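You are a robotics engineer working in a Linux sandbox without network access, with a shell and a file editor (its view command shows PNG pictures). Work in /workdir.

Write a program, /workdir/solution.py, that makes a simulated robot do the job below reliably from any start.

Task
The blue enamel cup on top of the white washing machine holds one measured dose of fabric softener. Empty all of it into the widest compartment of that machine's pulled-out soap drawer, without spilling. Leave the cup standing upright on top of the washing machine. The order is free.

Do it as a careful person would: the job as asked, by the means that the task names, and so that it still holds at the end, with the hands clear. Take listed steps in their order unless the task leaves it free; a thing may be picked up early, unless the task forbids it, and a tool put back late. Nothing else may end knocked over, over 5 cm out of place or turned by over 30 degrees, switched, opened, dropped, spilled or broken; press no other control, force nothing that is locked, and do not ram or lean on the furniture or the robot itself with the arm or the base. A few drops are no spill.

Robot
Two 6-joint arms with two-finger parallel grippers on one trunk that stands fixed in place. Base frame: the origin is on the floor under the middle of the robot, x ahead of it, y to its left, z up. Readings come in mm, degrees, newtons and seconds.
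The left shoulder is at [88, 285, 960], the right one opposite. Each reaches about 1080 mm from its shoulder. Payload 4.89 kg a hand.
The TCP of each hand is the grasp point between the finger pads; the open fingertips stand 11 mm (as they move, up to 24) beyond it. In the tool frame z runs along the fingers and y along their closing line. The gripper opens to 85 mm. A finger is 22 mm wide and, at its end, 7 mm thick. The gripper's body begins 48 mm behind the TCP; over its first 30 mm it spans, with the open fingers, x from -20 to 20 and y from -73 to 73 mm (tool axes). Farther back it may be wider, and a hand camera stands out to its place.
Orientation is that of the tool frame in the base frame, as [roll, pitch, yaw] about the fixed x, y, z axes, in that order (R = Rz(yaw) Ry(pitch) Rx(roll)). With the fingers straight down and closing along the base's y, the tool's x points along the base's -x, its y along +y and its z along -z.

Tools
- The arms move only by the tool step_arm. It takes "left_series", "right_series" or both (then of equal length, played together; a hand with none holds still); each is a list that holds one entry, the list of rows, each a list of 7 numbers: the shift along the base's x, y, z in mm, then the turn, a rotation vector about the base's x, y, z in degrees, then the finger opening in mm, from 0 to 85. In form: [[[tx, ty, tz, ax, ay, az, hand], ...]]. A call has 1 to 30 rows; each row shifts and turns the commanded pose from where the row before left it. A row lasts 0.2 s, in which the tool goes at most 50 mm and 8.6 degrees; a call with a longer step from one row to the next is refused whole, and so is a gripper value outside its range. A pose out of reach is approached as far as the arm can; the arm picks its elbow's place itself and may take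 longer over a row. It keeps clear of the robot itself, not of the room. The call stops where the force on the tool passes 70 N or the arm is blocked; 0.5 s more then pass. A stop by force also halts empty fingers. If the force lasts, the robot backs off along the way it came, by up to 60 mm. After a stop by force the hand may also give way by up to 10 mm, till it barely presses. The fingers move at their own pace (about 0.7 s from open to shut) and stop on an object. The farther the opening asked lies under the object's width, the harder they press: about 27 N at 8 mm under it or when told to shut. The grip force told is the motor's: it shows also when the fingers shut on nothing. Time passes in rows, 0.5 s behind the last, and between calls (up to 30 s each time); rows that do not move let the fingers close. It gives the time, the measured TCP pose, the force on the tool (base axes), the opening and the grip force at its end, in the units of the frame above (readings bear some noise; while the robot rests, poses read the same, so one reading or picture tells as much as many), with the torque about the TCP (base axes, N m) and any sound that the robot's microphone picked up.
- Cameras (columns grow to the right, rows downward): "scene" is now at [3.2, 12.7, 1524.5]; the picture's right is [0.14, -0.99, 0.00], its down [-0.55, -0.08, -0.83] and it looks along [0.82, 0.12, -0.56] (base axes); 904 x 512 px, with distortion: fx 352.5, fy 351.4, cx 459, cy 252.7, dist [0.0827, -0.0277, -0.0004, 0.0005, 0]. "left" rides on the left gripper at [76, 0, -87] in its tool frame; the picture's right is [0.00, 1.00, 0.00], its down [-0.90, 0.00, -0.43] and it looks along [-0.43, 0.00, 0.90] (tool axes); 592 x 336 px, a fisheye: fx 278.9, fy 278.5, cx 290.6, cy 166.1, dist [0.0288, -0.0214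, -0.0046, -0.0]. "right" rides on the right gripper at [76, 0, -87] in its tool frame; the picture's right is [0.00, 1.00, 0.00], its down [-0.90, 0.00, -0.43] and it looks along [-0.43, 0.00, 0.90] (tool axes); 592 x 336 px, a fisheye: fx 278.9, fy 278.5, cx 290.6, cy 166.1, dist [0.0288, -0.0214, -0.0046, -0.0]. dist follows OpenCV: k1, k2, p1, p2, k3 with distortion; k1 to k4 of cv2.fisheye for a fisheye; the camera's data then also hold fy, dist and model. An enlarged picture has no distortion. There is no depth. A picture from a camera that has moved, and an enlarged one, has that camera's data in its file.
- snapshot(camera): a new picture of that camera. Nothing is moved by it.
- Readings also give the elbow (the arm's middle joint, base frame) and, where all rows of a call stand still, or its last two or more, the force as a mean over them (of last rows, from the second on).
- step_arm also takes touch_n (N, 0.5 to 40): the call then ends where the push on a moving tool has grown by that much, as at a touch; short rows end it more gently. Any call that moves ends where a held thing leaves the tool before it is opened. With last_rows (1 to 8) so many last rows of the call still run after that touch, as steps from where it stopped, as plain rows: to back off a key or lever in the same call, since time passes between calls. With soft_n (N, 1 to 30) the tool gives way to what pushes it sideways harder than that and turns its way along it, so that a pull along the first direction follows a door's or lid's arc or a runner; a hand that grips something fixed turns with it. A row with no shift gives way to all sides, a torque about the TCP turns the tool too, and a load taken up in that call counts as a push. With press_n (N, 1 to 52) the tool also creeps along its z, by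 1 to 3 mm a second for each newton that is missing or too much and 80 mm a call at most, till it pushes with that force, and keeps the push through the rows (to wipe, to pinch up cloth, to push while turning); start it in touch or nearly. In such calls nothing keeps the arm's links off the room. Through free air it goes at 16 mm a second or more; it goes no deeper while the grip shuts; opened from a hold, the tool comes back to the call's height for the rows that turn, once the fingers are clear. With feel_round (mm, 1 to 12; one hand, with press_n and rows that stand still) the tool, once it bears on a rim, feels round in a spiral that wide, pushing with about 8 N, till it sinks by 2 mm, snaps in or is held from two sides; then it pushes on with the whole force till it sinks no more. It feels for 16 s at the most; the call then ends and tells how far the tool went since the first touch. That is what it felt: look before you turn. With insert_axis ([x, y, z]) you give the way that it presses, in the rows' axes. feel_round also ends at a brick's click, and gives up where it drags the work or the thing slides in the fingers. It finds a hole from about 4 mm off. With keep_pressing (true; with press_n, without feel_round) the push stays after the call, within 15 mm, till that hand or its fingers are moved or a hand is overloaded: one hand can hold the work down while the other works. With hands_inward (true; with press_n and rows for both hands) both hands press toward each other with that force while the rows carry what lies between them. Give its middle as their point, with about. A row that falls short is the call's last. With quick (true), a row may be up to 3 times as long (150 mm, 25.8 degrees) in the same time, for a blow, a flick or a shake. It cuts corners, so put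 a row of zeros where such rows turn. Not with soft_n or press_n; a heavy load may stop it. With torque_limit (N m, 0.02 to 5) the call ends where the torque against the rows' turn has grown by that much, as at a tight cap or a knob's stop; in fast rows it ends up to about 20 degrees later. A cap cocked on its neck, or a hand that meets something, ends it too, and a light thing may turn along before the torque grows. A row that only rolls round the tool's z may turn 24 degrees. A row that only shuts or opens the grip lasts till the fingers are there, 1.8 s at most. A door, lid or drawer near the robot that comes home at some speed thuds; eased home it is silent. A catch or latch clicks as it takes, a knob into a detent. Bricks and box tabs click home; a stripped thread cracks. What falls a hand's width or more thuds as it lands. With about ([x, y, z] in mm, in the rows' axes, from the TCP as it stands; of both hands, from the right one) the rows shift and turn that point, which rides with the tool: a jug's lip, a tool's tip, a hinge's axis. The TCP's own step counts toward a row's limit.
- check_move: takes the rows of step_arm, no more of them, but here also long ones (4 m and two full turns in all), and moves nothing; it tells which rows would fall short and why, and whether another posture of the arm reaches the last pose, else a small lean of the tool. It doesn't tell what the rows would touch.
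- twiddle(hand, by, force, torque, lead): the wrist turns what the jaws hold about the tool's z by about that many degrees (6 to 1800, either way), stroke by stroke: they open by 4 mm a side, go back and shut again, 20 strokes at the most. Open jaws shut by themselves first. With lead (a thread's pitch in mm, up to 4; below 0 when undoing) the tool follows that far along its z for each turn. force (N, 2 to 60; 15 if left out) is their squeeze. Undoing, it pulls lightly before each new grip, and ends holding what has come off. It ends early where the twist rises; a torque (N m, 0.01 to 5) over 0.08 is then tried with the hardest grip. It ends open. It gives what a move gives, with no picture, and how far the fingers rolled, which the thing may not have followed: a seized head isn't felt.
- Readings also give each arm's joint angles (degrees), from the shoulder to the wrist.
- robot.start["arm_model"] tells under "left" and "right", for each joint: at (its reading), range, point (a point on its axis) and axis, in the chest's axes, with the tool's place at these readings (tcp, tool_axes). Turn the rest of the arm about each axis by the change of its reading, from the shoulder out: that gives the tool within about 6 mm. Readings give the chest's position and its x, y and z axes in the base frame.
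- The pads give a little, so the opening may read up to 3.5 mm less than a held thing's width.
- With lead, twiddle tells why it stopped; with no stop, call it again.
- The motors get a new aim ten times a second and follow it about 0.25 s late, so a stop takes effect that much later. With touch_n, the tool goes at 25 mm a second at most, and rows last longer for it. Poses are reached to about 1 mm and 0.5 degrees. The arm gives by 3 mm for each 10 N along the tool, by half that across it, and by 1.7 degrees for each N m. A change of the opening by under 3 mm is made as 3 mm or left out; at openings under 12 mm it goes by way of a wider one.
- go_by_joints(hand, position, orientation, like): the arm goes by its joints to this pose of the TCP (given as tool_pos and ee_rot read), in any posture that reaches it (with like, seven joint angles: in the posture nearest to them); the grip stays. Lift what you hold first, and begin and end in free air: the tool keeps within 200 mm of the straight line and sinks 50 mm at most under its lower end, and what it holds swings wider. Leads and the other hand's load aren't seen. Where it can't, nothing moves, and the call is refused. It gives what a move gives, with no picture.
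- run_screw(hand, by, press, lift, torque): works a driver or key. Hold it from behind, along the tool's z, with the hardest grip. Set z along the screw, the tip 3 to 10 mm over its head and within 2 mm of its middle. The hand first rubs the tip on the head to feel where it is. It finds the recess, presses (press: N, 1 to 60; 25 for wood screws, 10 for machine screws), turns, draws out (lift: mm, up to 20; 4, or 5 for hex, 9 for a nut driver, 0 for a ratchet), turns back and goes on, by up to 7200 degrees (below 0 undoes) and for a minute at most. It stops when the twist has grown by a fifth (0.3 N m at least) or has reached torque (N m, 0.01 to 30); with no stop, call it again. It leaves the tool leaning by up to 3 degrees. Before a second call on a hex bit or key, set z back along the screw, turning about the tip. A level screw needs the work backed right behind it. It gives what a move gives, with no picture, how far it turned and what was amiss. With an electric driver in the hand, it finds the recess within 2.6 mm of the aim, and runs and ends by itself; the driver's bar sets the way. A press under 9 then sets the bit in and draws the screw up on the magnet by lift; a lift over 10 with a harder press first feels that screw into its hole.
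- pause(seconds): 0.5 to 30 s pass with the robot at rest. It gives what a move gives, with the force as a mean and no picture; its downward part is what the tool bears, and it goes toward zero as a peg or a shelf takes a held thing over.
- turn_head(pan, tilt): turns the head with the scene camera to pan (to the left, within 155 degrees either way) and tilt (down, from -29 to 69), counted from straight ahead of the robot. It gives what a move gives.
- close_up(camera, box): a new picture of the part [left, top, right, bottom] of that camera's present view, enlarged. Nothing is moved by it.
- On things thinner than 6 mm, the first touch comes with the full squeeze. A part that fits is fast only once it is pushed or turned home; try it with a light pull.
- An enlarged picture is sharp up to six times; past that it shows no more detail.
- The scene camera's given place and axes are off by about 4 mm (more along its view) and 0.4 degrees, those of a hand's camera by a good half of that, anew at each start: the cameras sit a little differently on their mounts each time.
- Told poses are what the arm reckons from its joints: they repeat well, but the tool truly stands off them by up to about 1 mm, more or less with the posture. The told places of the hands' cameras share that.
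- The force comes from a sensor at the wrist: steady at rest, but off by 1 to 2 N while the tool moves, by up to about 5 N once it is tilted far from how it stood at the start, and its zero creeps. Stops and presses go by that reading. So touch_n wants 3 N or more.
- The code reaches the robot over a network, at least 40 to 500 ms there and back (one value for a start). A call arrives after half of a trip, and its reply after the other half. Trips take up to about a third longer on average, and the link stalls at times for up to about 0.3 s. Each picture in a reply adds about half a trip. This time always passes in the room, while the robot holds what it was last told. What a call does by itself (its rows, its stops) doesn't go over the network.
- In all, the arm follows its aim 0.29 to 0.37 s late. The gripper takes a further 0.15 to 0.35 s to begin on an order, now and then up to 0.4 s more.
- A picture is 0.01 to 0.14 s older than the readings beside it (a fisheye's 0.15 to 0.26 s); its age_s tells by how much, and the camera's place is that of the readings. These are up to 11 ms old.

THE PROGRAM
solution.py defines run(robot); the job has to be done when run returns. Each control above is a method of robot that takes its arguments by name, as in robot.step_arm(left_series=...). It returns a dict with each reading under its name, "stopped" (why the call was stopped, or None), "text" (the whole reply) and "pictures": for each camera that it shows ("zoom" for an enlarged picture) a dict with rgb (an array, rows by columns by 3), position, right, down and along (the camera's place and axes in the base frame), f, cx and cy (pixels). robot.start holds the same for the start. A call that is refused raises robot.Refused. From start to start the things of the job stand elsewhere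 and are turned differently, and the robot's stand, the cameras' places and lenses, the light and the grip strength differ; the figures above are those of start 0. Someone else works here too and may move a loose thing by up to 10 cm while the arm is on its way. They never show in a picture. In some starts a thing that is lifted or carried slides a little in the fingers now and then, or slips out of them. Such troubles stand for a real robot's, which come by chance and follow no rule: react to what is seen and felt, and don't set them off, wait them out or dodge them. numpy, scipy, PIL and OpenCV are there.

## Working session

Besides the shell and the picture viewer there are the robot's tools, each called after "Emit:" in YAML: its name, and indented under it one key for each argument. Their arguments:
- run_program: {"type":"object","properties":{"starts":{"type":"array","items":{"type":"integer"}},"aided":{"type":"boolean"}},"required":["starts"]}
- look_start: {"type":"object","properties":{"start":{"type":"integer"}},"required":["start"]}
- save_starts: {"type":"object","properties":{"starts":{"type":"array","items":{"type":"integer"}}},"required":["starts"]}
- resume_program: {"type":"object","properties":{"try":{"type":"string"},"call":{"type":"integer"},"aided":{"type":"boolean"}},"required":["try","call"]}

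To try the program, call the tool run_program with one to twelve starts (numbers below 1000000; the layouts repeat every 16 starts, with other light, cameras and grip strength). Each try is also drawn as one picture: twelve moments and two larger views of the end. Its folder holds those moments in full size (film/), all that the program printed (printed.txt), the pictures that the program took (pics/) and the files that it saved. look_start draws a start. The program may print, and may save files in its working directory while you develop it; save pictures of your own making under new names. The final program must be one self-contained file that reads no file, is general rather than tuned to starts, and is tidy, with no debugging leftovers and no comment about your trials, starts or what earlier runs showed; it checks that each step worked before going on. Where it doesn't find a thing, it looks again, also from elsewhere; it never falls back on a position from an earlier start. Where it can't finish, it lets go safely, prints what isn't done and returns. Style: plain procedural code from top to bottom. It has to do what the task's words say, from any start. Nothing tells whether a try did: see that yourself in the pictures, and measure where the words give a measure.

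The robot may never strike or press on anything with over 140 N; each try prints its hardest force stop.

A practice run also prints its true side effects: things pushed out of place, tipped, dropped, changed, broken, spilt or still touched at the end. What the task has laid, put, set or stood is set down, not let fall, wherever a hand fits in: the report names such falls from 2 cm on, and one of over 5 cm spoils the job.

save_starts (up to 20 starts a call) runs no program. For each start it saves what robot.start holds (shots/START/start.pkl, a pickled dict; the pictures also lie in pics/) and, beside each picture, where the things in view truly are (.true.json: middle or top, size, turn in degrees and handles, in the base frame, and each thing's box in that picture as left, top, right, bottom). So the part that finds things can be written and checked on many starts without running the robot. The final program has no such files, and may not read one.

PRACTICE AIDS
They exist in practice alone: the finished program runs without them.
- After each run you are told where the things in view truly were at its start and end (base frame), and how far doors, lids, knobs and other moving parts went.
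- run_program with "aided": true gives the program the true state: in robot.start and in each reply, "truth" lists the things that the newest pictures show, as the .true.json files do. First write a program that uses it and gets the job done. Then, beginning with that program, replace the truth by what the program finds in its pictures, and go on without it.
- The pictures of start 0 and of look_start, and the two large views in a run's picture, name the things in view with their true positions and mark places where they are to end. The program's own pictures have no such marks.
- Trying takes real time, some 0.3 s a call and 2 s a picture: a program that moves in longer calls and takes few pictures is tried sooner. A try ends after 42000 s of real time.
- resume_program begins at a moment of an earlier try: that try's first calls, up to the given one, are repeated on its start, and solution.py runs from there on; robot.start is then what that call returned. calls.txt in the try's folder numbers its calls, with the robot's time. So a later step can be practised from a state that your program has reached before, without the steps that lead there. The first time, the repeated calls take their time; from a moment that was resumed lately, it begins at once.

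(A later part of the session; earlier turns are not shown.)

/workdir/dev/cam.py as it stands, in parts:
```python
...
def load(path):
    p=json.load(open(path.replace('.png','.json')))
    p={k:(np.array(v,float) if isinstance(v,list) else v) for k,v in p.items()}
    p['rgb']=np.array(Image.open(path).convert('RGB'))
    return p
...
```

```bash
cd /workdir; ls; ls dev; wc -l dev/*.py; cat dev/p_plan.py
```

```text
dev
pics
runs
shots
solution.py
start0
base_collect.py
cam.py
collect_run.py
g1.py
kin.py
m1.py
mk.sh
mont.py
p_plan.py
plan1.py
proto_run.py
splash_run.py
t_plan.py
truth.py
v1.py
v2.py
   20 dev/base_collect.py
   36 dev/cam.py
   53 dev/collect_run.py
   16 dev/g1.py
   40 dev/kin.py
   18 dev/m1.py
   13 dev/mont.py
  164 dev/p_plan.py
   48 dev/plan1.py
   66 dev/proto_run.py
   36 dev/splash_run.py
   17 dev/t_plan.py
    9 dev/truth.py
   14 dev/v1.py
   26 dev/v2.py
  576 total
import itertools
import numpy as np
from scipy.spatial.transform import Rotation

UP = np.array([0.0, 0.0, 1.0])
SIDE = {"left": 1, "right": -1}
TOP_Z, RIM_Z, PANEL_Z = 850.0, 812.0, 823.0
CUP_R, CUP_H = 40.0, 80.0
HANDLE = np.array([[40, 0, 66], [60, 0, 66], [69, 0, 62], [73, 0, 53], [72, 0, 42], [70, 0, 30],
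                   [65, 0, 21], [56, 0, 17], [40, 0, 17]], float)
HANDLE_R = 5.8
PITCH, GRIP_H, CARRY = 42.0, 63.0, 20.0
FULL_TILT = 116.0
ROOM = np.array([[-750, -12, 0, -130, 600, TOP_Z + 5], [-114, -2, 0, 485, 600, TOP_Z],
                 [-88, -185, 740, -84, 0, RIM_Z], [-2, -185, 740, 88, 0, RIM_Z],
                 [-108, -230, 700, 108, -180, PANEL_Z], [-750, 590, 0, 600, 700, 2500],
                 [500, -1500, 0, 600, 700, 2500], [-750, 380, 1290, 600, 700, 1700],
                 [-100, 440, 0, 200, 560, TOP_Z + 22]], float)
JOINT_LOW = np.array([-170, -95, 2, -66, 12, -175])
JOINT_HIGH = np.array([170, 112, 164, 273, 168, 175])
HAND = np.array([(0, s * y, z, r) for s in (1, -1) for y, z, r in ((47, 3, 13), (50, -18, 14), (60, -40, 18), (56, -78, 20))]
                + [(0, 0, z, 41) for z in (-85, -120, -160, -200)] + [(81, 0, -99, 21), (-42, 0, -100, 22)], float)


def turn(axis, degrees):
    vector = np.radians(degrees)[..., None] * np.eye(3)["xyz".index(axis)]
    return Rotation.from_rotvec(vector.reshape(-1, 3)).as_matrix().reshape(vector.shape[:-1] + (3, 3))


def frame(R, p):
    shape = np.broadcast_shapes(np.shape(R)[:-2], np.shape(p)[:-1])
    T = np.zeros(shape + (4, 4))
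    T[..., :3, :3], T[..., :3, 3], T[..., 3, 3] = R, p, 1
    return T


def shifted(T, by):
    return frame(T[..., :3, :3], T[..., :3, 3] + by)


def place(T, points):
    return np.einsum("...ij,nj->...ni", T[..., :3, :3], points) + T[..., None, :3, 3]


def wrap(degrees):
    return (degrees + 180) % 360 - 180


def heading(vector):
    return np.degrees(np.arctan2(vector[..., 1], vector[..., 0]))


def between(A, B, n):
    s = np.linspace(0, 1, n)[:, None]
    w = Rotation.from_matrix(B[:3, :3] @ A[:3, :3].T).as_rotvec()
    return frame(Rotation.from_rotvec(s * w).as_matrix() @ A[:3, :3], A[:3, 3] + s * (B[:3, 3] - A[:3, 3]))


def arm_shape(hand, T):
    side, x, z = SIDE[hand], T[..., :3, 0], T[..., :3, 2]
    shoulder = np.array([60, 420 * side, 960.0])
    wrist = T[..., :3, 3] - 242 * z
    d = wrist - shoulder
    pan = np.arctan2(d[..., 1], d[..., 0]) + side * np.arcsin(np.clip(134 / np.hypot(d[..., 0], d[..., 1]), -1, 1))
    ahead = np.stack([np.cos(pan), np.sin(pan), 0 * pan], -1)
    inward = side * np.cross(ahead, UP)
    link = side * np.cross(inward, z)
    link /= np.linalg.norm(link, axis=-1, keepdims=True) + 1e-9
    end = wrist - 100 * link
    out, up = ((end - shoulder) * ahead).sum(-1), end[..., 2] - shoulder[2]
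    span = np.hypot(out, up)
    bend = np.arccos(np.clip((span ** 2 - 425 ** 2 - 392 ** 2) / (2 * 425 * 392), -1, 1))
    lean = np.arctan2(out, up) - np.arctan2(392 * np.sin(bend), 425 + 392 * np.cos(bend))
    nod = (lean + bend + np.pi / 2 - np.arctan2((link * ahead).sum(-1), link[..., 2]) + 1.33) % (2 * np.pi) - 1.33
    roll = side * np.arctan2((np.cross(link, x) * z).sum(-1), -(x * link).sum(-1))
    joints = np.degrees(np.stack([-side * pan, lean, bend, nod, np.arccos((z * inward).sum(-1)), roll], -1))
    elbow = shoulder + 425 * (np.sin(lean)[..., None] * ahead + np.cos(lean)[..., None] * UP)
    links = [wrist - 20 * z, wrist - 50 * link] + [end - t * inward for t in (0, 50, 100, 147)]
    links += [(1 - s) * (end - 127 * inward) + s * elbow for s in np.linspace(0.15, 1, 6)]
    centres = np.concatenate([place(T, HAND[:, :3]), np.stack(links, -2)], -2)
    return joints, 817 - span, centres, np.r_[HAND[:, 3], [46] * len(links)]


def clearance(world, centres, radii):
    local = (centres - world["machine"][:3, 3]) @ world["machine"][:3, :3]
    gaps = np.maximum(world["boxes"][:, :3] - local[..., None, :], local[..., None, :] - world["boxes"][:, 3:])
    gap = (np.linalg.norm(np.maximum(gaps, 0), axis=-1) + np.minimum(gaps.max(-1), 0)).min(-1)
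    for x, y, radius, top in world["bottles"]:
        sideways = np.hypot(centres[..., 0] - x, centres[..., 1] - y) - radius
        gap = np.minimum(gap, np.maximum(sideways, centres[..., 2] - top))
    return (gap - radii).min(-1)


def arm_margin(world, hand, path):
    joints, reach, centres, radii = arm_shape(hand, path)
    to_stops = np.minimum(joints - JOINT_LOW, JOINT_HIGH - joints)[..., [0, 1, 3, 4, 5]].min(-1)
    margin = np.minimum.reduce([clearance(world, centres, radii), 2 * to_stops, 8 + 1.5 * reach - 100 * (reach < 2)]).min(-1)
    return np.where(np.abs(np.diff(joints, axis=-2)).max((-1, -2)) < 60, margin, -100)


def cup_margin(world, path):
    ring = turn("z", np.arange(0, 360, 15.0))[:, :, 0] * CUP_R
    points = np.concatenate([ring + h * UP for h in (0, CUP_H / 2, CUP_H)] + [HANDLE])
    return clearance(world, place(path, points), np.r_[[0] * 3 * len(ring), [HANDLE_R] * len(HANDLE)]).min(-1)


def grip_frame(approach):
    return frame(turn("z", approach) @ turn("y", np.float64(90 + PITCH)), GRIP_H * UP)


def pour_path(world, tilt, lip, towards, swing, gap):
    upright = np.clip(1 - tilt / 45, 0, 1)
    R = turn("z", heading(-world["machine"][:3, 1]) + towards + swing * upright) @ turn("y", tilt + 0 * lip)
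    lowest = RIM_Z + gap + (TOP_Z + CARRY - RIM_Z - gap) * np.clip((60 - tilt) / 30, 0, 1)
    height = lowest + CUP_H * np.maximum(np.cos(np.radians(tilt)), 0) + 0.5 * np.maximum(tilt - 95, 0)
    foot = world["spot"] + height[..., None] * UP - R @ [CUP_R, 0, CUP_H]
    return frame(R @ turn("z", -lip + 0 * tilt), foot)


def pour_options(world, hand, grip):
    approach = heading(grip[:3, 2])
    options = np.array([(wrap(approach + aside), towards, swing, gap) for aside in range(-60, 61, 15)
                        for towards in (-20, 0, 20) for swing in (-90, -45, 0, 45, 90, 135) for gap in (-4, 6, 16, 30)
                        if abs(wrap(approach + aside)) >= 45], float)
    paths = pour_path(world, np.linspace(0, FULL_TILT, 14), *options.T[..., None])
    margin = np.minimum(arm_margin(world, hand, paths @ grip), cup_margin(world, paths) + 6)
    lip, towards, swing, gap = options.T
    merit = 2 * np.minimum(margin, 20) - 0.6 * gap - 0.15 * abs(towards) - 0.03 * abs(swing) - 0.3 * np.maximum(75 - abs(lip), 0)
    order = [i for i in np.argsort(-merit) if margin[i] > 8]
    return options[order], merit[order], margin[order]


def carry_path(cup, pour_start):
    return between(shifted(cup, CARRY * UP), pour_start, 12)


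def plan_pour(world, hand, cup, grip):
    for option, merit, m in zip(*pour_options(world, hand, grip)):
        path = carry_path(cup, pour_path(world, np.float64(0), *option))
        if arm_margin(world, hand, path @ grip) > 8 and cup_margin(world, path) > 5:
            return option, merit, m
    return None, -np.inf, 0


def plan_grasp(world, cup, hands=("left", "right")):
    approaches = np.array([a for a in range(-180, 180, 5) if abs(a) <= 48 or abs(a) >= 138], float)
    grips = grip_frame(approaches)
    tools = cup @ grips
    paths = np.stack([shifted(tools, -back * tools[:, :3, 2]) for back in (110, 55, 0)] + [shifted(tools, CARRY * UP)], 1)
    found = []
    for hand in hands:
        margin = arm_margin(world, hand, paths)
        roll = np.abs(arm_shape(hand, tools)[0][:, 5])
        merit = np.minimum(margin, 30) - 0.5 * np.maximum(15 - np.abs(np.abs(approaches) - 93) + 45, 0) - 0.1 * roll - 15 * (np.abs(approaches) < 90) * np.maximum(1 - np.abs(approaches) / 35, 0)
        found += [(merit[i], hand, grips[i], margin[i]) for i in np.flatnonzero(margin > 8)]
    found.sort(key=lambda f: -f[0])
    best = None
    for k, (merit, hand, grip, m0) in enumerate(found):
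        if k >= 4 and best:
            break
        option, pour_merit, m = plan_pour(world, hand, cup, grip)
        if option is not None and (best is None or merit + pour_merit > best[0]):
            best = merit + pour_merit, hand, grip, option, m0, m
    return best
```

```bash
cd /workdir; cat dev/cam.py dev/truth.py dev/v1.py dev/mont.py; cat dev/proto_run.py; cat dev/collect_run.py
```

```text
import numpy as np, cv2, json
from PIL import Image
def load(path):
    p=json.load(open(path.replace('.png','.json')))
    p={k:(np.array(v,float) if isinstance(v,list) else v) for k,v in p.items()}
    p['rgb']=np.array(Image.open(path).convert('RGB'))
    return p
def project(p,X):
    X=np.asarray(X,float); d=X-p['position']
    x,y,z=d@p['right'],d@p['down'],d@p['along']
    m=p.get('model')
    if m=='fisheye':
        r=np.hypot(x,y)+1e-9; t=np.arctan2(r,z); k=p['dist']
        td=t*(1+k[0]*t**2+k[1]*t**4+k[2]*t**6+k[3]*t**8); a,b=x/r*td,y/r*td
    else:
        a,b=x/z,y/z
        if m=='radial':
            k=p['dist']; r2=a*a+b*b; g=1+k[0]*r2+k[1]*r2**2+k[4]*r2**3
            a,b=a*g+2*k[2]*a*b+k[3]*(r2+2*a*a), b*g+k[2]*(r2+2*b*b)+2*k[3]*a*b
    return np.stack([p['cx']+p['f']*a,p['cy']+p.get('fy',p['f'])*b],-1)
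def rays(p,uv):
    uv=np.asarray(uv,float).reshape(-1,2)
    K=np.array([[p['f'],0,p['cx']],[0,p.get('fy',p['f']),p['cy']],[0,0,1]])
    m=p.get('model')
    if m=='fisheye': n=cv2.fisheye.undistortPoints(uv[:,None],K,np.array(p['dist']))[:,0]
    elif m=='radial': n=cv2.undistortPoints(uv[:,None],K,np.array(p['dist']))[:,0]
    else: n=(uv-[p['cx'],p['cy']])/p['f']
    d=n[:,:1]*p['right']+n[:,1:]*p['down']+p['along']
    return d/np.linalg.norm(d,axis=1)[:,None]
def onplane(p,uv,z):
    d=rays(p,uv); return p['position']+d*((z-p['position'][2])/d[:,2])[:,None]
def tri(ps,uvs):
    A=np.zeros((3,3));b=np.zeros(3);R=[]
    for p,uv in zip(ps,uvs):
        d=rays(p,uv)[0];M=np.eye(3)-np.outer(d,d);A+=M;b+=M@p['position'];R.append((M,p['position']))
    X=np.linalg.solve(A,b); return X,[np.linalg.norm(M@(X-o)) for M,o in R]
import pickle,json,glob,numpy as np
def truth(i):
    T={}
    for f in glob.glob(f'/workdir/shots/{i}/pics/*.true.json'):
        for t in json.load(open(f))['things']: T[t['name']]=t
    return T
def start(i): return pickle.load(open(f'/workdir/shots/{i}/start.pkl','rb'))
def cupaxis(c):
    y=np.radians(c['yaw']); return np.array(c['centre'][:2])-19.5*np.array([np.cos(y),np.sin(y)])
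from cam import *
import pickle
from scipy.spatial.transform import Rotation as Rot
U=Rot.from_euler('z',-45,degrees=True).as_matrix()
def rect(p,top,z,u0,u1,v0,v1,s):
    vs,us=np.meshgrid(np.arange(v1,v0,-s),np.arange(u0,u1,s),indexing='ij')
    X=np.stack([us,vs,0*us+z],-1)@U.T+top
    uv=project(p,X).astype(np.float32)
    return cv2.remap(p['rgb'],uv[...,0],uv[...,1],cv2.INTER_CUBIC)
if __name__=='__main__':
    D=pickle.load(open('../runs/006_start0/data.pkl','rb'))
    top=np.array([*D['truth']['washing machine top']['top'][:2],0])
    a=Image.fromarray(D['wide']['rgb']);b=Image.fromarray(D['drawerzoom']['rgb']);c=Image.fromarray(D['cup']['rgb'])
    M=Image.new('RGB',(1500,1030));M.paste(a,(0,0));M.paste(b,(906,0));M.paste(c,(0,515));M.paste(Image.fromarray(D['drawer']['rgb']),(906,600));M.save('../pics/a.png')
import sys
from PIL import Image, ImageDraw
def mont(files,out,cols=3,w=592):
    ims=[Image.open(f).convert('RGB') for f in files]
    ims=[i.resize((w,int(i.height*w/i.width))) for i in ims]
    rows=[ims[i:i+cols] for i in range(0,len(ims),cols)]
    M=Image.new('RGB',(cols*w,sum(max(i.height for i in r) for r in rows)));y=0;k=0
    for r in rows:
        for j,i in enumerate(r):
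            M.paste(i,(j*w,y));ImageDraw.Draw(M).text((j*w+3,y+3),files[k].split('/')[-1],fill='yellow');k+=1
        y+=max(i.height for i in r)
    M.save(out)
if __name__=='__main__': mont(sys.argv[4:],sys.argv[1],int(sys.argv[2]),int(sys.argv[3]))
S={}
np.set_printoptions(precision=2,suppress=True)
def pose(h): return frame(Rotation.from_euler('xyz',S['r'][h+'_ee_rot'],degrees=True).as_matrix(),np.array(S['r'][h+'_tool_pos']))
def follow(robot,h,path,op,mm=30,deg=6,**kw):
    A=pose(h);rows=[]
    for B in path:
        d=B[:3,3]-A[:3,3];w=Rotation.from_matrix(B[:3,:3]@A[:3,:3].T).as_rotvec(degrees=True)
        n=int(max(1,np.ceil(np.linalg.norm(d)/mm),np.ceil(np.linalg.norm(w)/deg)))
        rows+=[[*map(float,d/n),*map(float,w/n),op]]*n;A=B
    k=int(np.ceil(len(rows)/30));n=int(np.ceil(len(rows)/k))
    for i in range(0,len(rows),n):
        S['r']=r=robot.step_arm(**{h+'_series':[rows[i:i+n]]},**kw)
        print(r['t'],h,r['stopped'],r[h+'_opening'],r[h+'_grip_force'],r[h+'_force'],[l for l in r['text'].split('\n') if 'reach' in l or 'sound' in l])
    print('   err',pose(h)[:3,3]-A[:3,3])
def weigh(robot,h,t=3):
    r=robot.pause(seconds=t);print('weigh',r['t'],r[h+'_mean force'],r[h+'_wrist_torque'])
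def run(robot):
    import pickle
    s=S['r']=robot.start
    T={t['name']:t for t in s['truth']};D={'truth':T}
    c=T['enamel cup'];y=np.radians(c['yaw']);cup=frame(turn('z',np.float64(c['yaw'])),np.array([*(np.array(c['centre'][:2])-19.5*np.array([np.cos(y),np.sin(y)])),850]))
    top=np.array([*T['washing machine top']['top'][:2],0]);U=turn('z',np.float64(-45))
    M=frame(U,top+U@[-185.5,-275,0]);b=top+U@[0,20,0]
    w=dict(machine=M,boxes=ROOM,bottles=[(b[0],b[1],34,1102)],spot=M[:3,3]+U@[-43,-110,0])
    _,h,grip,opt,_,_=plan_grasp(w,cup,('left',))
    print(opt)
    def look(name,box=None):
        r=robot.snapshot(camera=h);D[name]=r['pictures'][h];D[name+'_tool']=pose(h);D[name+'_truth']=r['truth']
        if box: D[name+'_zoom']=robot.close_up(camera=h,box=box)['pictures']['zoom']
    down=turn('y',np.float64(180))
    follow(robot,'right',[frame(down,np.array([380,-380,1200.]))],85,mm=40)
    survey=frame(turn('z',np.float64(45))@turn('y',np.float64(172)),M[:3,3]+U@[0,-115,1040])
    follow(robot,h,[survey],85,mm=40)
    robot.close_up(camera=h,box=[100,0,500,226])
    G=cup@grip;z=G[:3,2]
    follow(robot,h,[shifted(G,-110*z+30*UP),shifted(G,-110*z)],85)
    look('far',[150,0,440,290])
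    follow(robot,h,[shifted(G,-50*z)],85,mm=12)
    look('near',[130,0,460,300])
    weigh(robot,h,2)
    follow(robot,h,[G],85,mm=5,touch_n=5)
    look('at')
    follow(robot,h,[G]*2,60)
    follow(robot,h,[shifted(G,CARRY*UP)],60,mm=5)
    look('held',[130,0,460,330])
    weigh(robot,h,2)
    P=lambda t:pour_path(w,np.array(t,float),*opt)@grip
    follow(robot,h,[P(0)],60,mm=15,deg=4)
    weigh(robot,h,2)
    follow(robot,h,P(np.arange(2,53,2)),60)
    follow(robot,h,P(np.arange(53,97,RATE)),60)
    follow(robot,h,P(np.arange(98,117,2)),60)
    weigh(robot,h,3)
    look('poured')
    follow(robot,h,P(np.arange(116,-1,-4)),60)
    weigh(robot,h,2)
    follow(robot,h,[shifted(G,CARRY*UP)],60,mm=15,deg=4)
    weigh(robot,h,2)
    follow(robot,h,[shifted(G,-6*UP)],60,mm=2,touch_n=3)
    follow(robot,h,[pose(h)]*2,85)
    follow(robot,h,[shifted(G,-110*z)],85,mm=12)
    look('end',[150,0,440,290])
    follow(robot,h,[shifted(G,-110*z+30*UP),survey],85,mm=40)
    robot.close_up(camera=h,box=[100,0,500,226])
    pickle.dump(D,open('data.pkl','wb'))
RATE=0.75
S={}
np.set_printoptions(precision=2,suppress=True)
def pose(h): return frame(Rotation.from_euler('xyz',S['r'][h+'_ee_rot'],degrees=True).as_matrix(),np.array(S['r'][h+'_tool_pos']))
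def follow(robot,h,path,op,mm=30,deg=6,**kw):
    A=pose(h);rows=[]
    for B in path:
        d=B[:3,3]-A[:3,3];w=Rotation.from_matrix(B[:3,:3]@A[:3,:3].T).as_rotvec(degrees=True)
        n=int(max(1,np.ceil(np.linalg.norm(d)/mm),np.ceil(np.linalg.norm(w)/deg)))
        rows+=[[*map(float,d/n),*map(float,w/n),op]]*n;A=B
    k=int(np.ceil(len(rows)/30));n=int(np.ceil(len(rows)/k))
    for i in range(0,len(rows),n):
        S['r']=r=robot.step_arm(**{h+'_series':[rows[i:i+n]]},**kw)
        0 and print(r['t'],h,r['stopped'],r[h+'_opening'],r[h+'_grip_force'],r[h+'_force'],[l for l in r['text'].split('\n') if 'reach' in l or 'sound' in l])
    0 and print('   err',pose(h)[:3,3]-A[:3,3])
def weigh(robot,h,t=3):
    r=robot.pause(seconds=t);print('weigh',r['t'],r[h+'_mean force'],r[h+'_wrist_torque'])

def zoom(robot,p,X,half):
    c=X-p['position'];u=p['cx']+p['f']*(c@p['right'])/(c@p['along']);v=p['cy']+p['f']*(c@p['down'])/(c@p['along'])
    return robot.close_up(camera='scene',box=[int(u-half*1.76),int(v-half),int(u+half*1.76),int(v+half)])['pictures']['zoom']
def run(robot):
    import pickle
    s=S['r']=robot.start
    T={t['name']:t for t in s['truth']};D={'truth':T}
    c=T['enamel cup'];y=np.radians(c['yaw']);cup=frame(turn('z',np.float64(c['yaw'])),np.array([*(np.array(c['centre'][:2])-19.5*np.array([np.cos(y),np.sin(y)])),850]))
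    top=np.array([*T['washing machine top']['top'][:2],0]);U=turn('z',np.float64(-45))
    M=frame(U,top+U@[-185.5,-275,0]);b=top+U@[0,20,0]
    w=dict(machine=M,boxes=ROOM,bottles=[(b[0],b[1],34,1102)],spot=M[:3,3]+U@[-43,-110,0])
    _,h,grip,opt,_,_=plan_grasp(w,cup,('left',))
    def look(name,box=None):
        r=robot.snapshot(camera=h);D[name]=r['pictures'][h];D[name+'_tool']=pose(h);D[name+'_truth']=r['truth']
        if box: D[name+'_zoom']=robot.close_up(camera=h,box=box)['pictures']['zoom']
    down=turn('y',np.float64(180))
    follow(robot,'left',[frame(down,np.array([400,480,1200.]))],85,mm=40)
    follow(robot,'right',[frame(down,np.array([380,-380,1200.]))],85,mm=40)
    robot.turn_head(pan=5,tilt=38)
    r=robot.snapshot(camera='scene');D['scene']=p=r['pictures']['scene'];D['scene_truth']=r['truth']
    r=robot.close_up(camera='scene',box=[226,100,678,356]);D['wide']=r['pictures']['zoom'];D['wide_truth']=r['truth']
    D['cup']=zoom(robot,p,cup[:3,3]+40*UP,43)
    survey=frame(turn('z',np.float64(30))@turn('y',np.float64(172)),M[:3,3]+U@[0,-115,1040])
    follow(robot,h,[survey],85,mm=40)
    look('drawer',[150,0,440,200])
    G=cup@grip;z=G[:3,2]
    follow(robot,h,[shifted(G,-110*z+60*UP),shifted(G,-110*z)],85)
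    look('far',[150,10,440,300])
    follow(robot,h,[shifted(G,-55*z)],85,mm=12)
    look('near',[140,0,450,300])
    t=[t for t in D['near_truth'] if t['name']=='enamel cup'][0]
    if np.linalg.norm(np.array(t['centre'])-c['centre'])<1.5:
        follow(robot,h,[G],85,mm=8,touch_n=5)
        look('at')
    else: print('MOVED',t)
    pickle.dump(D,open('data.pkl','wb'))
```

```bash
cd /workdir/dev; cat > d1.py <<'E'
import pickle,glob,sys,numpy as np
from PIL import Image,ImageDraw
def data(s): return pickle.load(open(glob.glob(f'/workdir/runs/010_start{s}/data.pkl')[0],'rb'))
SS=[32,33,34,36,38,39,42,44,45,46]
def sheet(ims,out,cols,w):
    ims=[Image.fromarray(i) if isinstance(i,np.ndarray) else i for i in ims]
    ims=[i.resize((w,int(i.height*w/i.width)),Image.LANCZOS) for i in ims]
    rows=[ims[i:i+cols] for i in range(0,len(ims),cols)]
    M=Image.new('RGB',(cols*w,sum(max(i.height for i in r) for r in rows)));y=0
    for r in rows:
        for j,i in enumerate(r): M.paste(i,(j*w,y))
        y+=max(i.height for i in r)
    M.save(out)
if __name__=='__main__':
    D=[data(s) for s in SS]
    sheet([d['wide']['rgb'] for d in D[:6]],'../pics/a.png',2,904)
    sheet([d['cup']['rgb'] for d in D],'../pics/b.png',3,600)
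    print({k:(v if k!='rgb' else v.shape) for k,v in D[0]['wide'].items()})
    print({k:(v if k!='rgb' else v.shape) for k,v in D[0]['near'].items()})
    for k,t in D[0]['truth'].items(): print(t)
E
python d1.py
```

```text
{'position': array([9.0000e-01, 7.6000e+00, 1.5185e+03]), 'right': array([ 0.0871, -0.9962,  0.    ]), 'down': array([-0.6143, -0.0537, -0.7872]), 'along': array([ 0.7842,  0.0686, -0.6166]), 'f': 789.8, 'cx': 465.5, 'cy': 305.0, 'age_s': 0.115, 'rgb': (513, 904, 3)}
{'position': array([925.6, 236.6, 951.5]), 'right': array([-0.5008,  0.8656,  0.0049]), 'down': array([0.2513, 0.1399, 0.9577]), 'along': array([ 0.8283,  0.4808, -0.2876]), 'f': 278.9, 'cx': 290.6, 'cy': 166.1, 'fy': 278.5, 'dist': array([ 0.0288, -0.0214, -0.0046, -0.    ]), 'model': 'fisheye', 'age_s': 0.218, 'rgb': (336, 592, 3)}
{'name': 'enamel cup', 'centre': [1050.0, 299.0, 890.0], 'size': [119.0, 80.0, 80.0], 'yaw': -125.0, 'tilt': 0, 'foot_top_z': [850.0, 930.0], 'handles': [[1020.0, 256.0, 896.0]]}
{'name': 'washing machine soap drawer', 'centre': [737.0, -33.0, 770.0], 'handles': [[659.0, -105.0, 751.0]], 'moves': 'slides', 'axis': [-0.71, -0.71, 0.0], 'now': 200.0, 'shut_open': [0.0, 200.0]}
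{'name': 'washing machine top', 'top': [1149.0, 117.0, 850.0], 'size': [580.0, 530.0], 'yaw': -45.0}
{'name': 'tumble dryer program dial', 'centre': [481.0, 347.0, 776.0], 'handles': [[480.0, 345.0, 776.0]], 'moves': 'turns', 'axis': [0.71, 0.71, 0.0], 'pivot': [489.0, 354.0, 776.0], 'now': 0.0, 'shut_open': [0.0, 315.0]}
{'name': 'tumble dryer power button', 'centre': [597.0, 243.0, 760.0], 'handles': [[595.0, 242.0, 760.0]], 'moves': 'slides', 'axis': [0.71, 0.71, 0.0], 'now': -0.0, 'shut_open': [0.0, 2.0]}
{'name': 'face cloth', 'centre': [546.0, 587.0, 853.0], 'corners': [[720.0, 598.0, 853.0], [532.0, 762.0, 853.0], [364.0, 573.0, 853.0], [553.0, 409.0, 853.0]], 'top_z': 856.0, 'own_corners': [[364.0, 573.0, 853.0], [553.0, 409.0, 853.0], [720.0, 598.0, 853.0], [532.0, 762.0, 853.0]], 'lies_open': 1.0}
{'name': 'tumble dryer start button', 'centre': [671.0, 169.0, 760.0], 'handles': [[670.0, 168.0, 760.0]], 'moves': 'slides', 'axis': [0.71, 0.71, 0.0], 'now': -0.0, 'shut_open': [0.0, 2.0]}
{'name': 'tumble dryer water tank', 'centre': [410.0, 535.0, 768.0], 'handles': [[341.0, 468.0, 751.0]], 'moves': 'slides', 'axis': [-0.71, -0.71, 0.0], 'now': 0.0, 'shut_open': [0.0, 200.0]}
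{'name': 'wool scarf', 'centre': [801.0, 448.0, 853.0], 'corners': [[908.0, 664.0, 853.0], [577.0, 347.0, 853.0], [687.0, 233.0, 853.0], [1017.0, 550.0, 853.0]], 'top_z': 853.0, 'own_corners': [[577.0, 347.0, 853.0], [687.0, 233.0, 853.0], [1017.0, 550.0, 853.0], [908.0, 664.0, 853.0]], 'lies_open': 1.0}
```

View /workdir/pics/a.png

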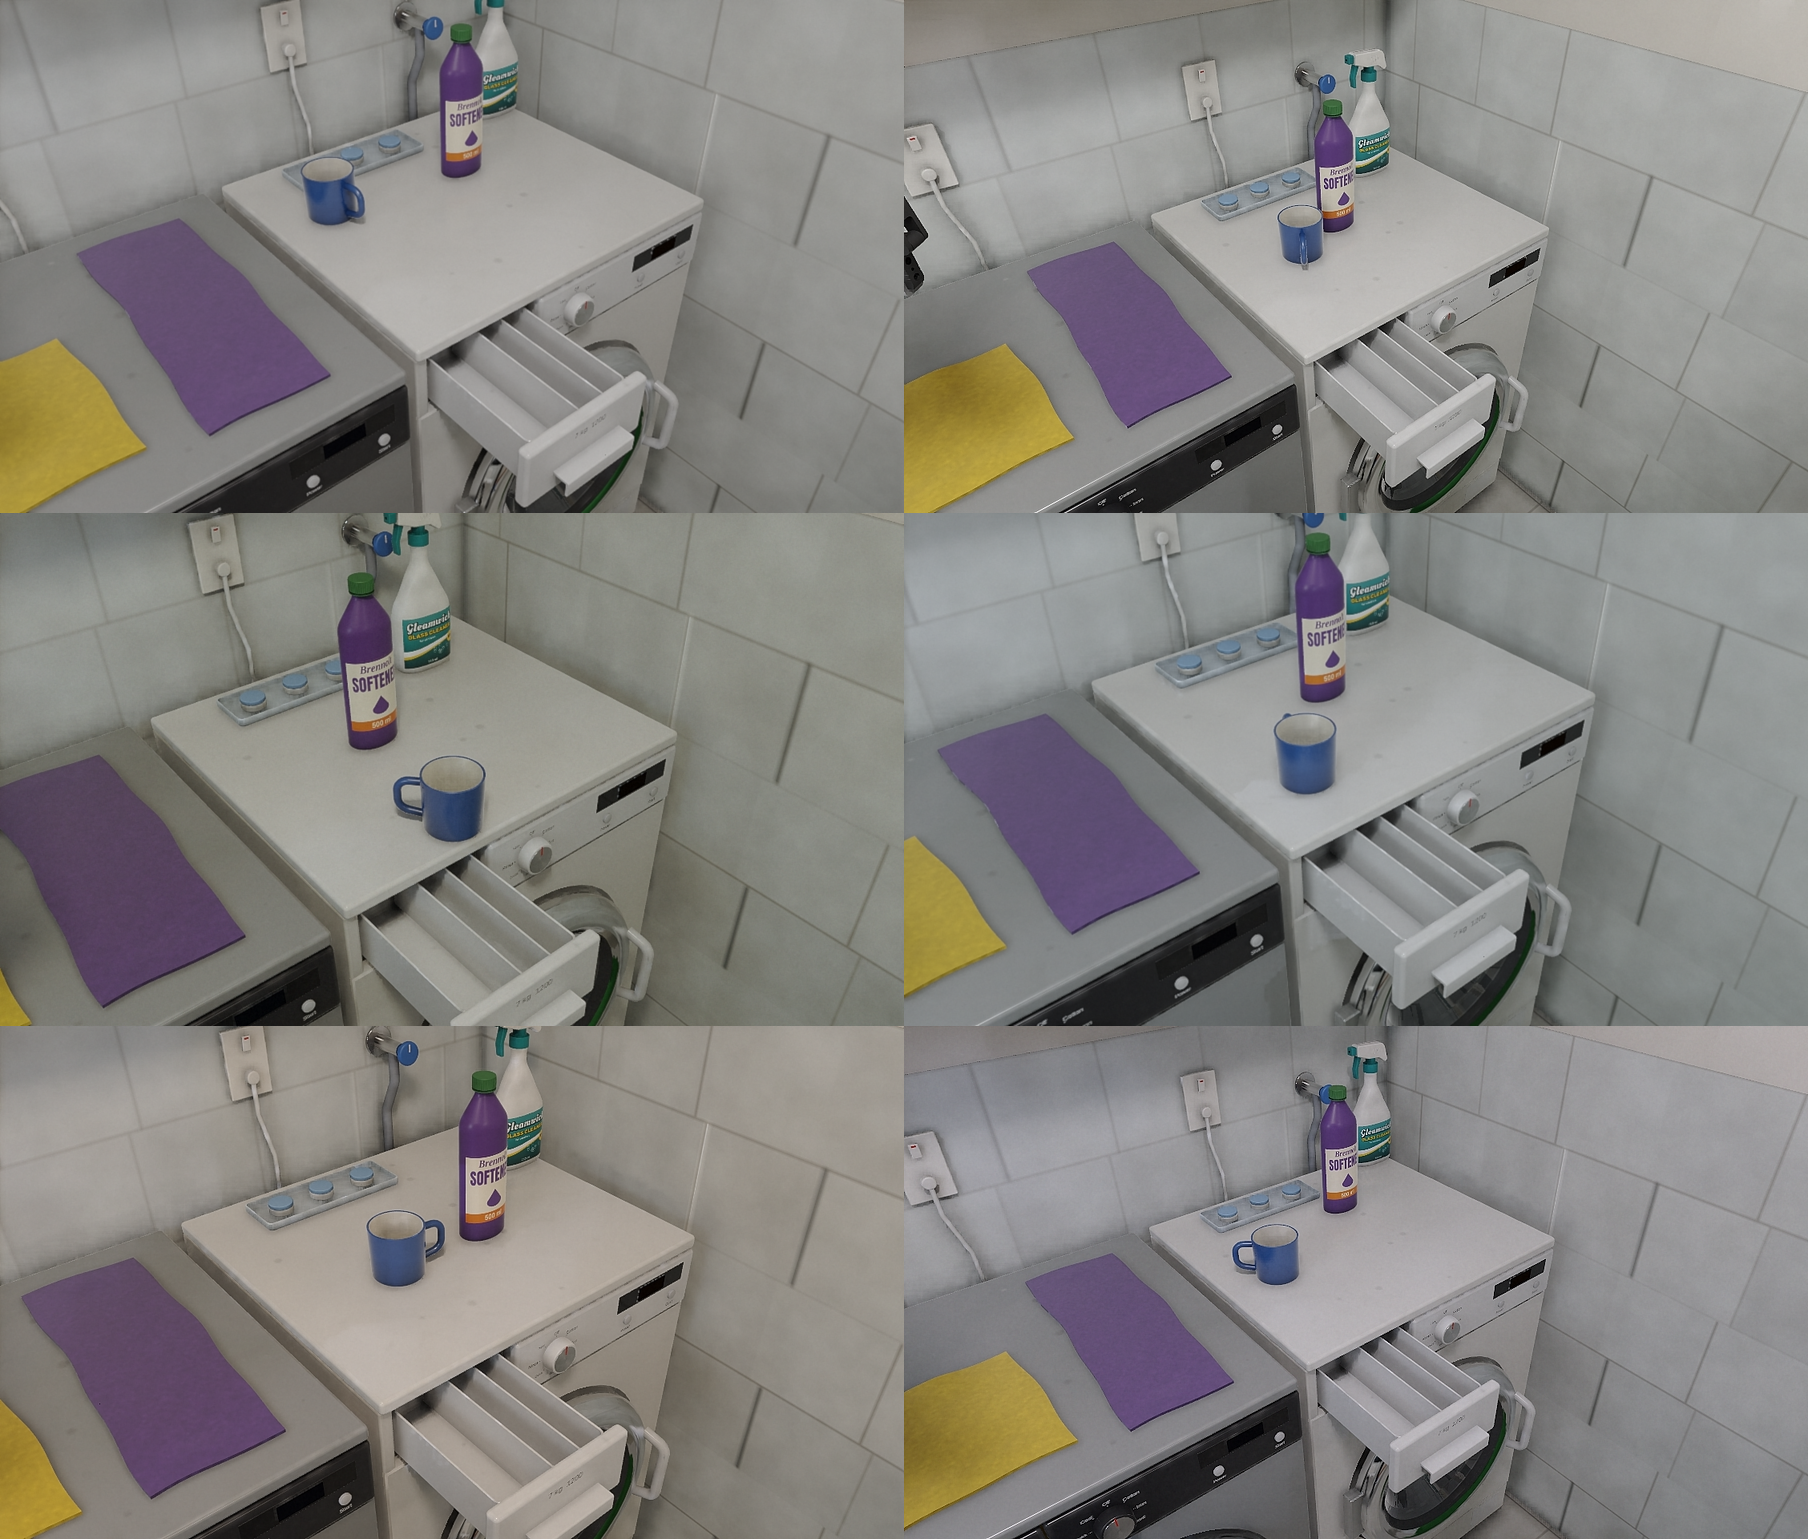

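View /workdir/pics/b.png

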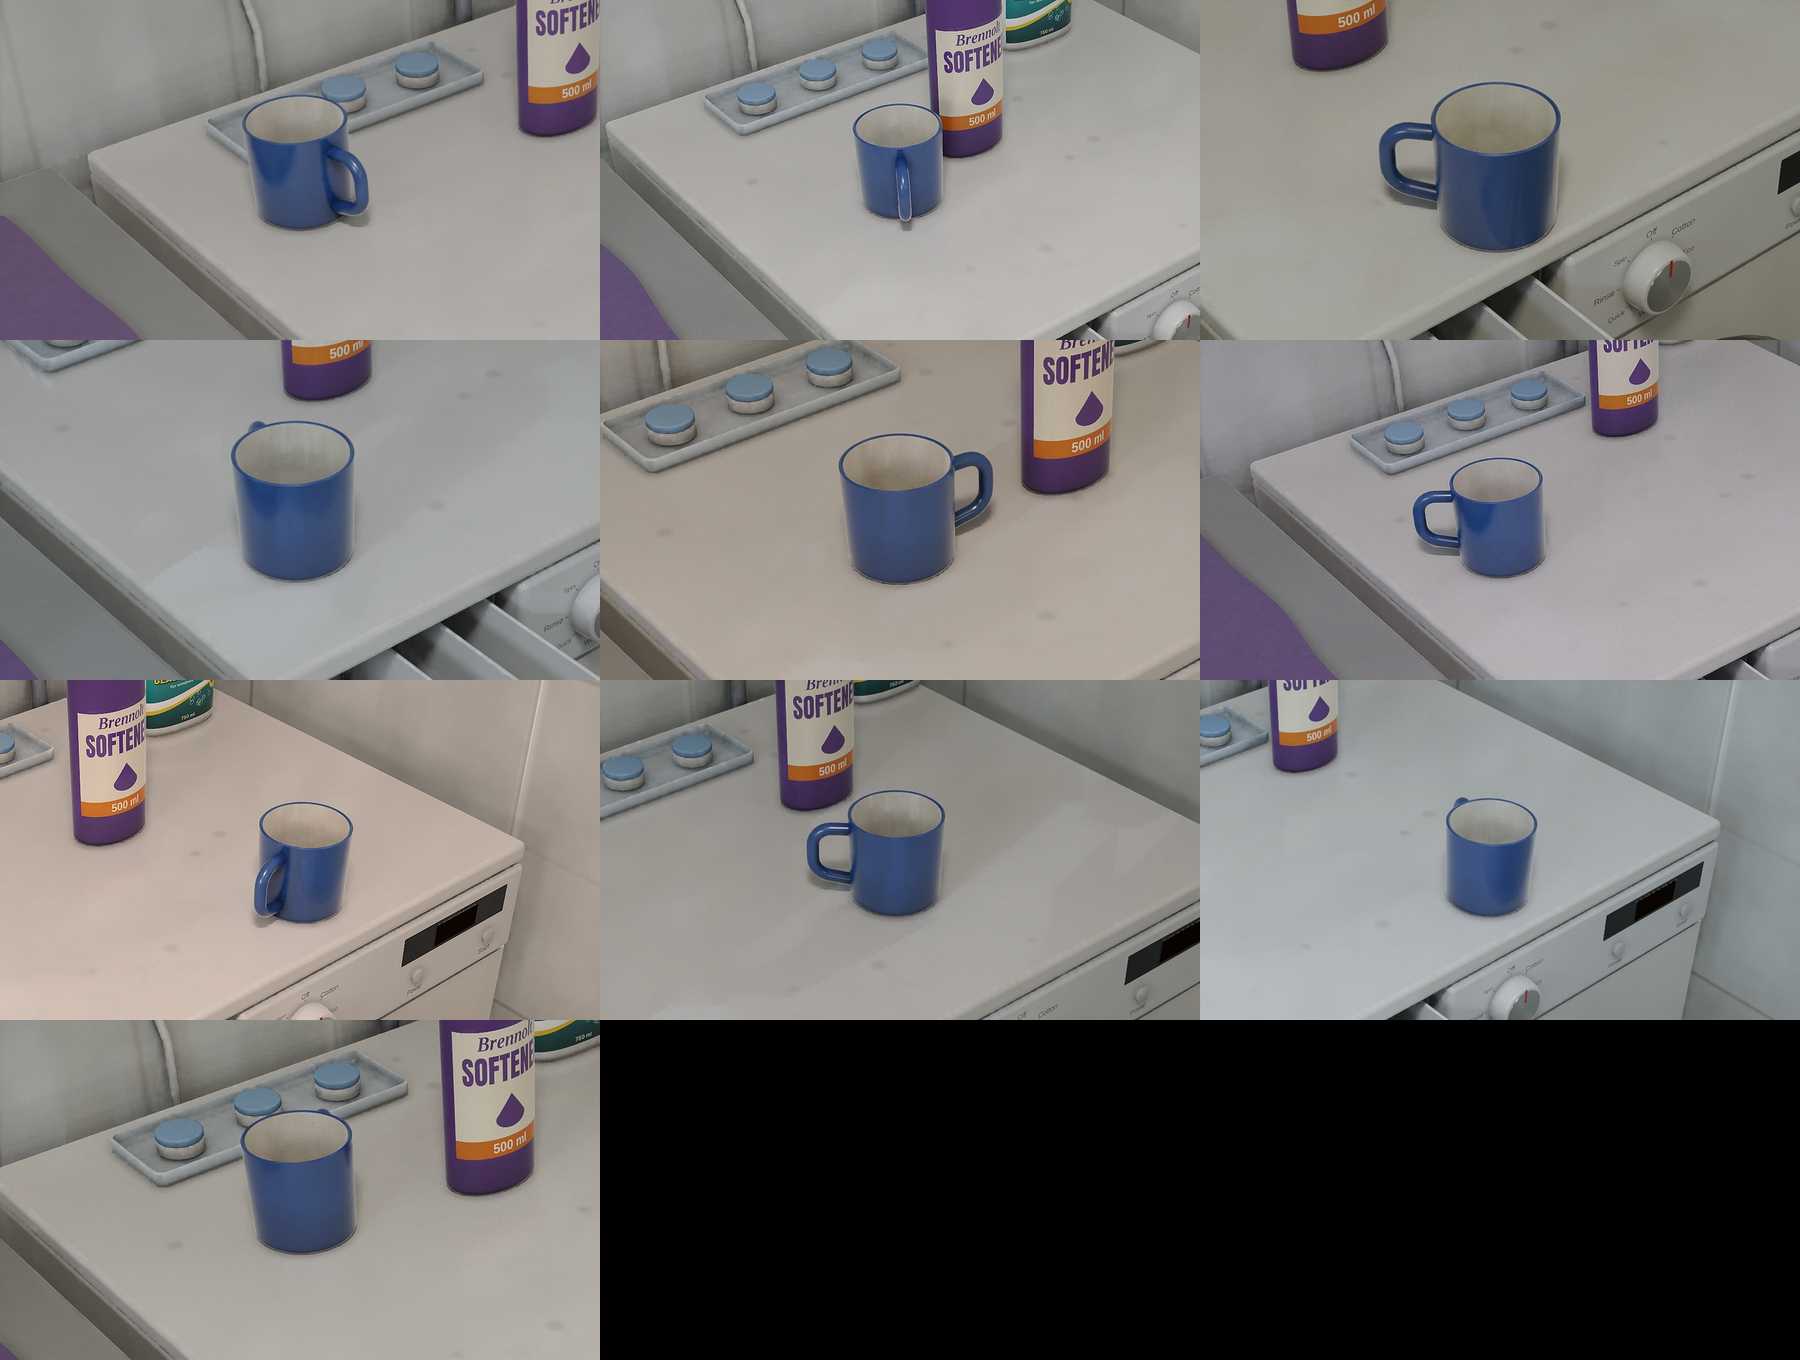

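```bash
cd /workdir/dev; cat > d2.py <<'E'
from d1 import *
D=[data(s) for s in SS]
ims=[]
for d in D[:5]:
    for k in ('drawer','far','near','at'): ims.append(d[k]['rgb'])
sheet(ims,'../pics/a.png',4,480)
ims=[]
for d in D[:4]:
    for k in ('drawer','far','near'): ims.append(d[k+'_zoom']['rgb'])
sheet(ims,'../pics/b.png',4,450)
for d in D: print(d['scene']['f'],d['scene']['rgb'].shape,d['near']['f'],d['near']['rgb'].shape,d['near'].get('model'))
E
python d2.py
```

```text
391.7 (512, 904, 3) 278.9 (336, 592, 3) fisheye
314.8 (512, 904, 3) 278.9 (336, 592, 3) fisheye
413.8 (512, 904, 3) 278.9 (336, 592, 3) fisheye
417.7 (512, 904, 3) 278.9 (336, 592, 3) fisheye
406.8 (512, 904, 3) 278.9 (336, 592, 3) fisheye
335.8 (512, 904, 3) 278.9 (336, 592, 3) fisheye
329.4 (512, 904, 3) 278.9 (336, 592, 3) fisheye
352.5 (512, 904, 3) 278.9 (336, 592, 3) fisheye
319.5 (512, 904, 3) 278.9 (336, 592, 3) fisheye
405.2 (512, 904, 3) 278.9 (336, 592, 3) fisheye
```

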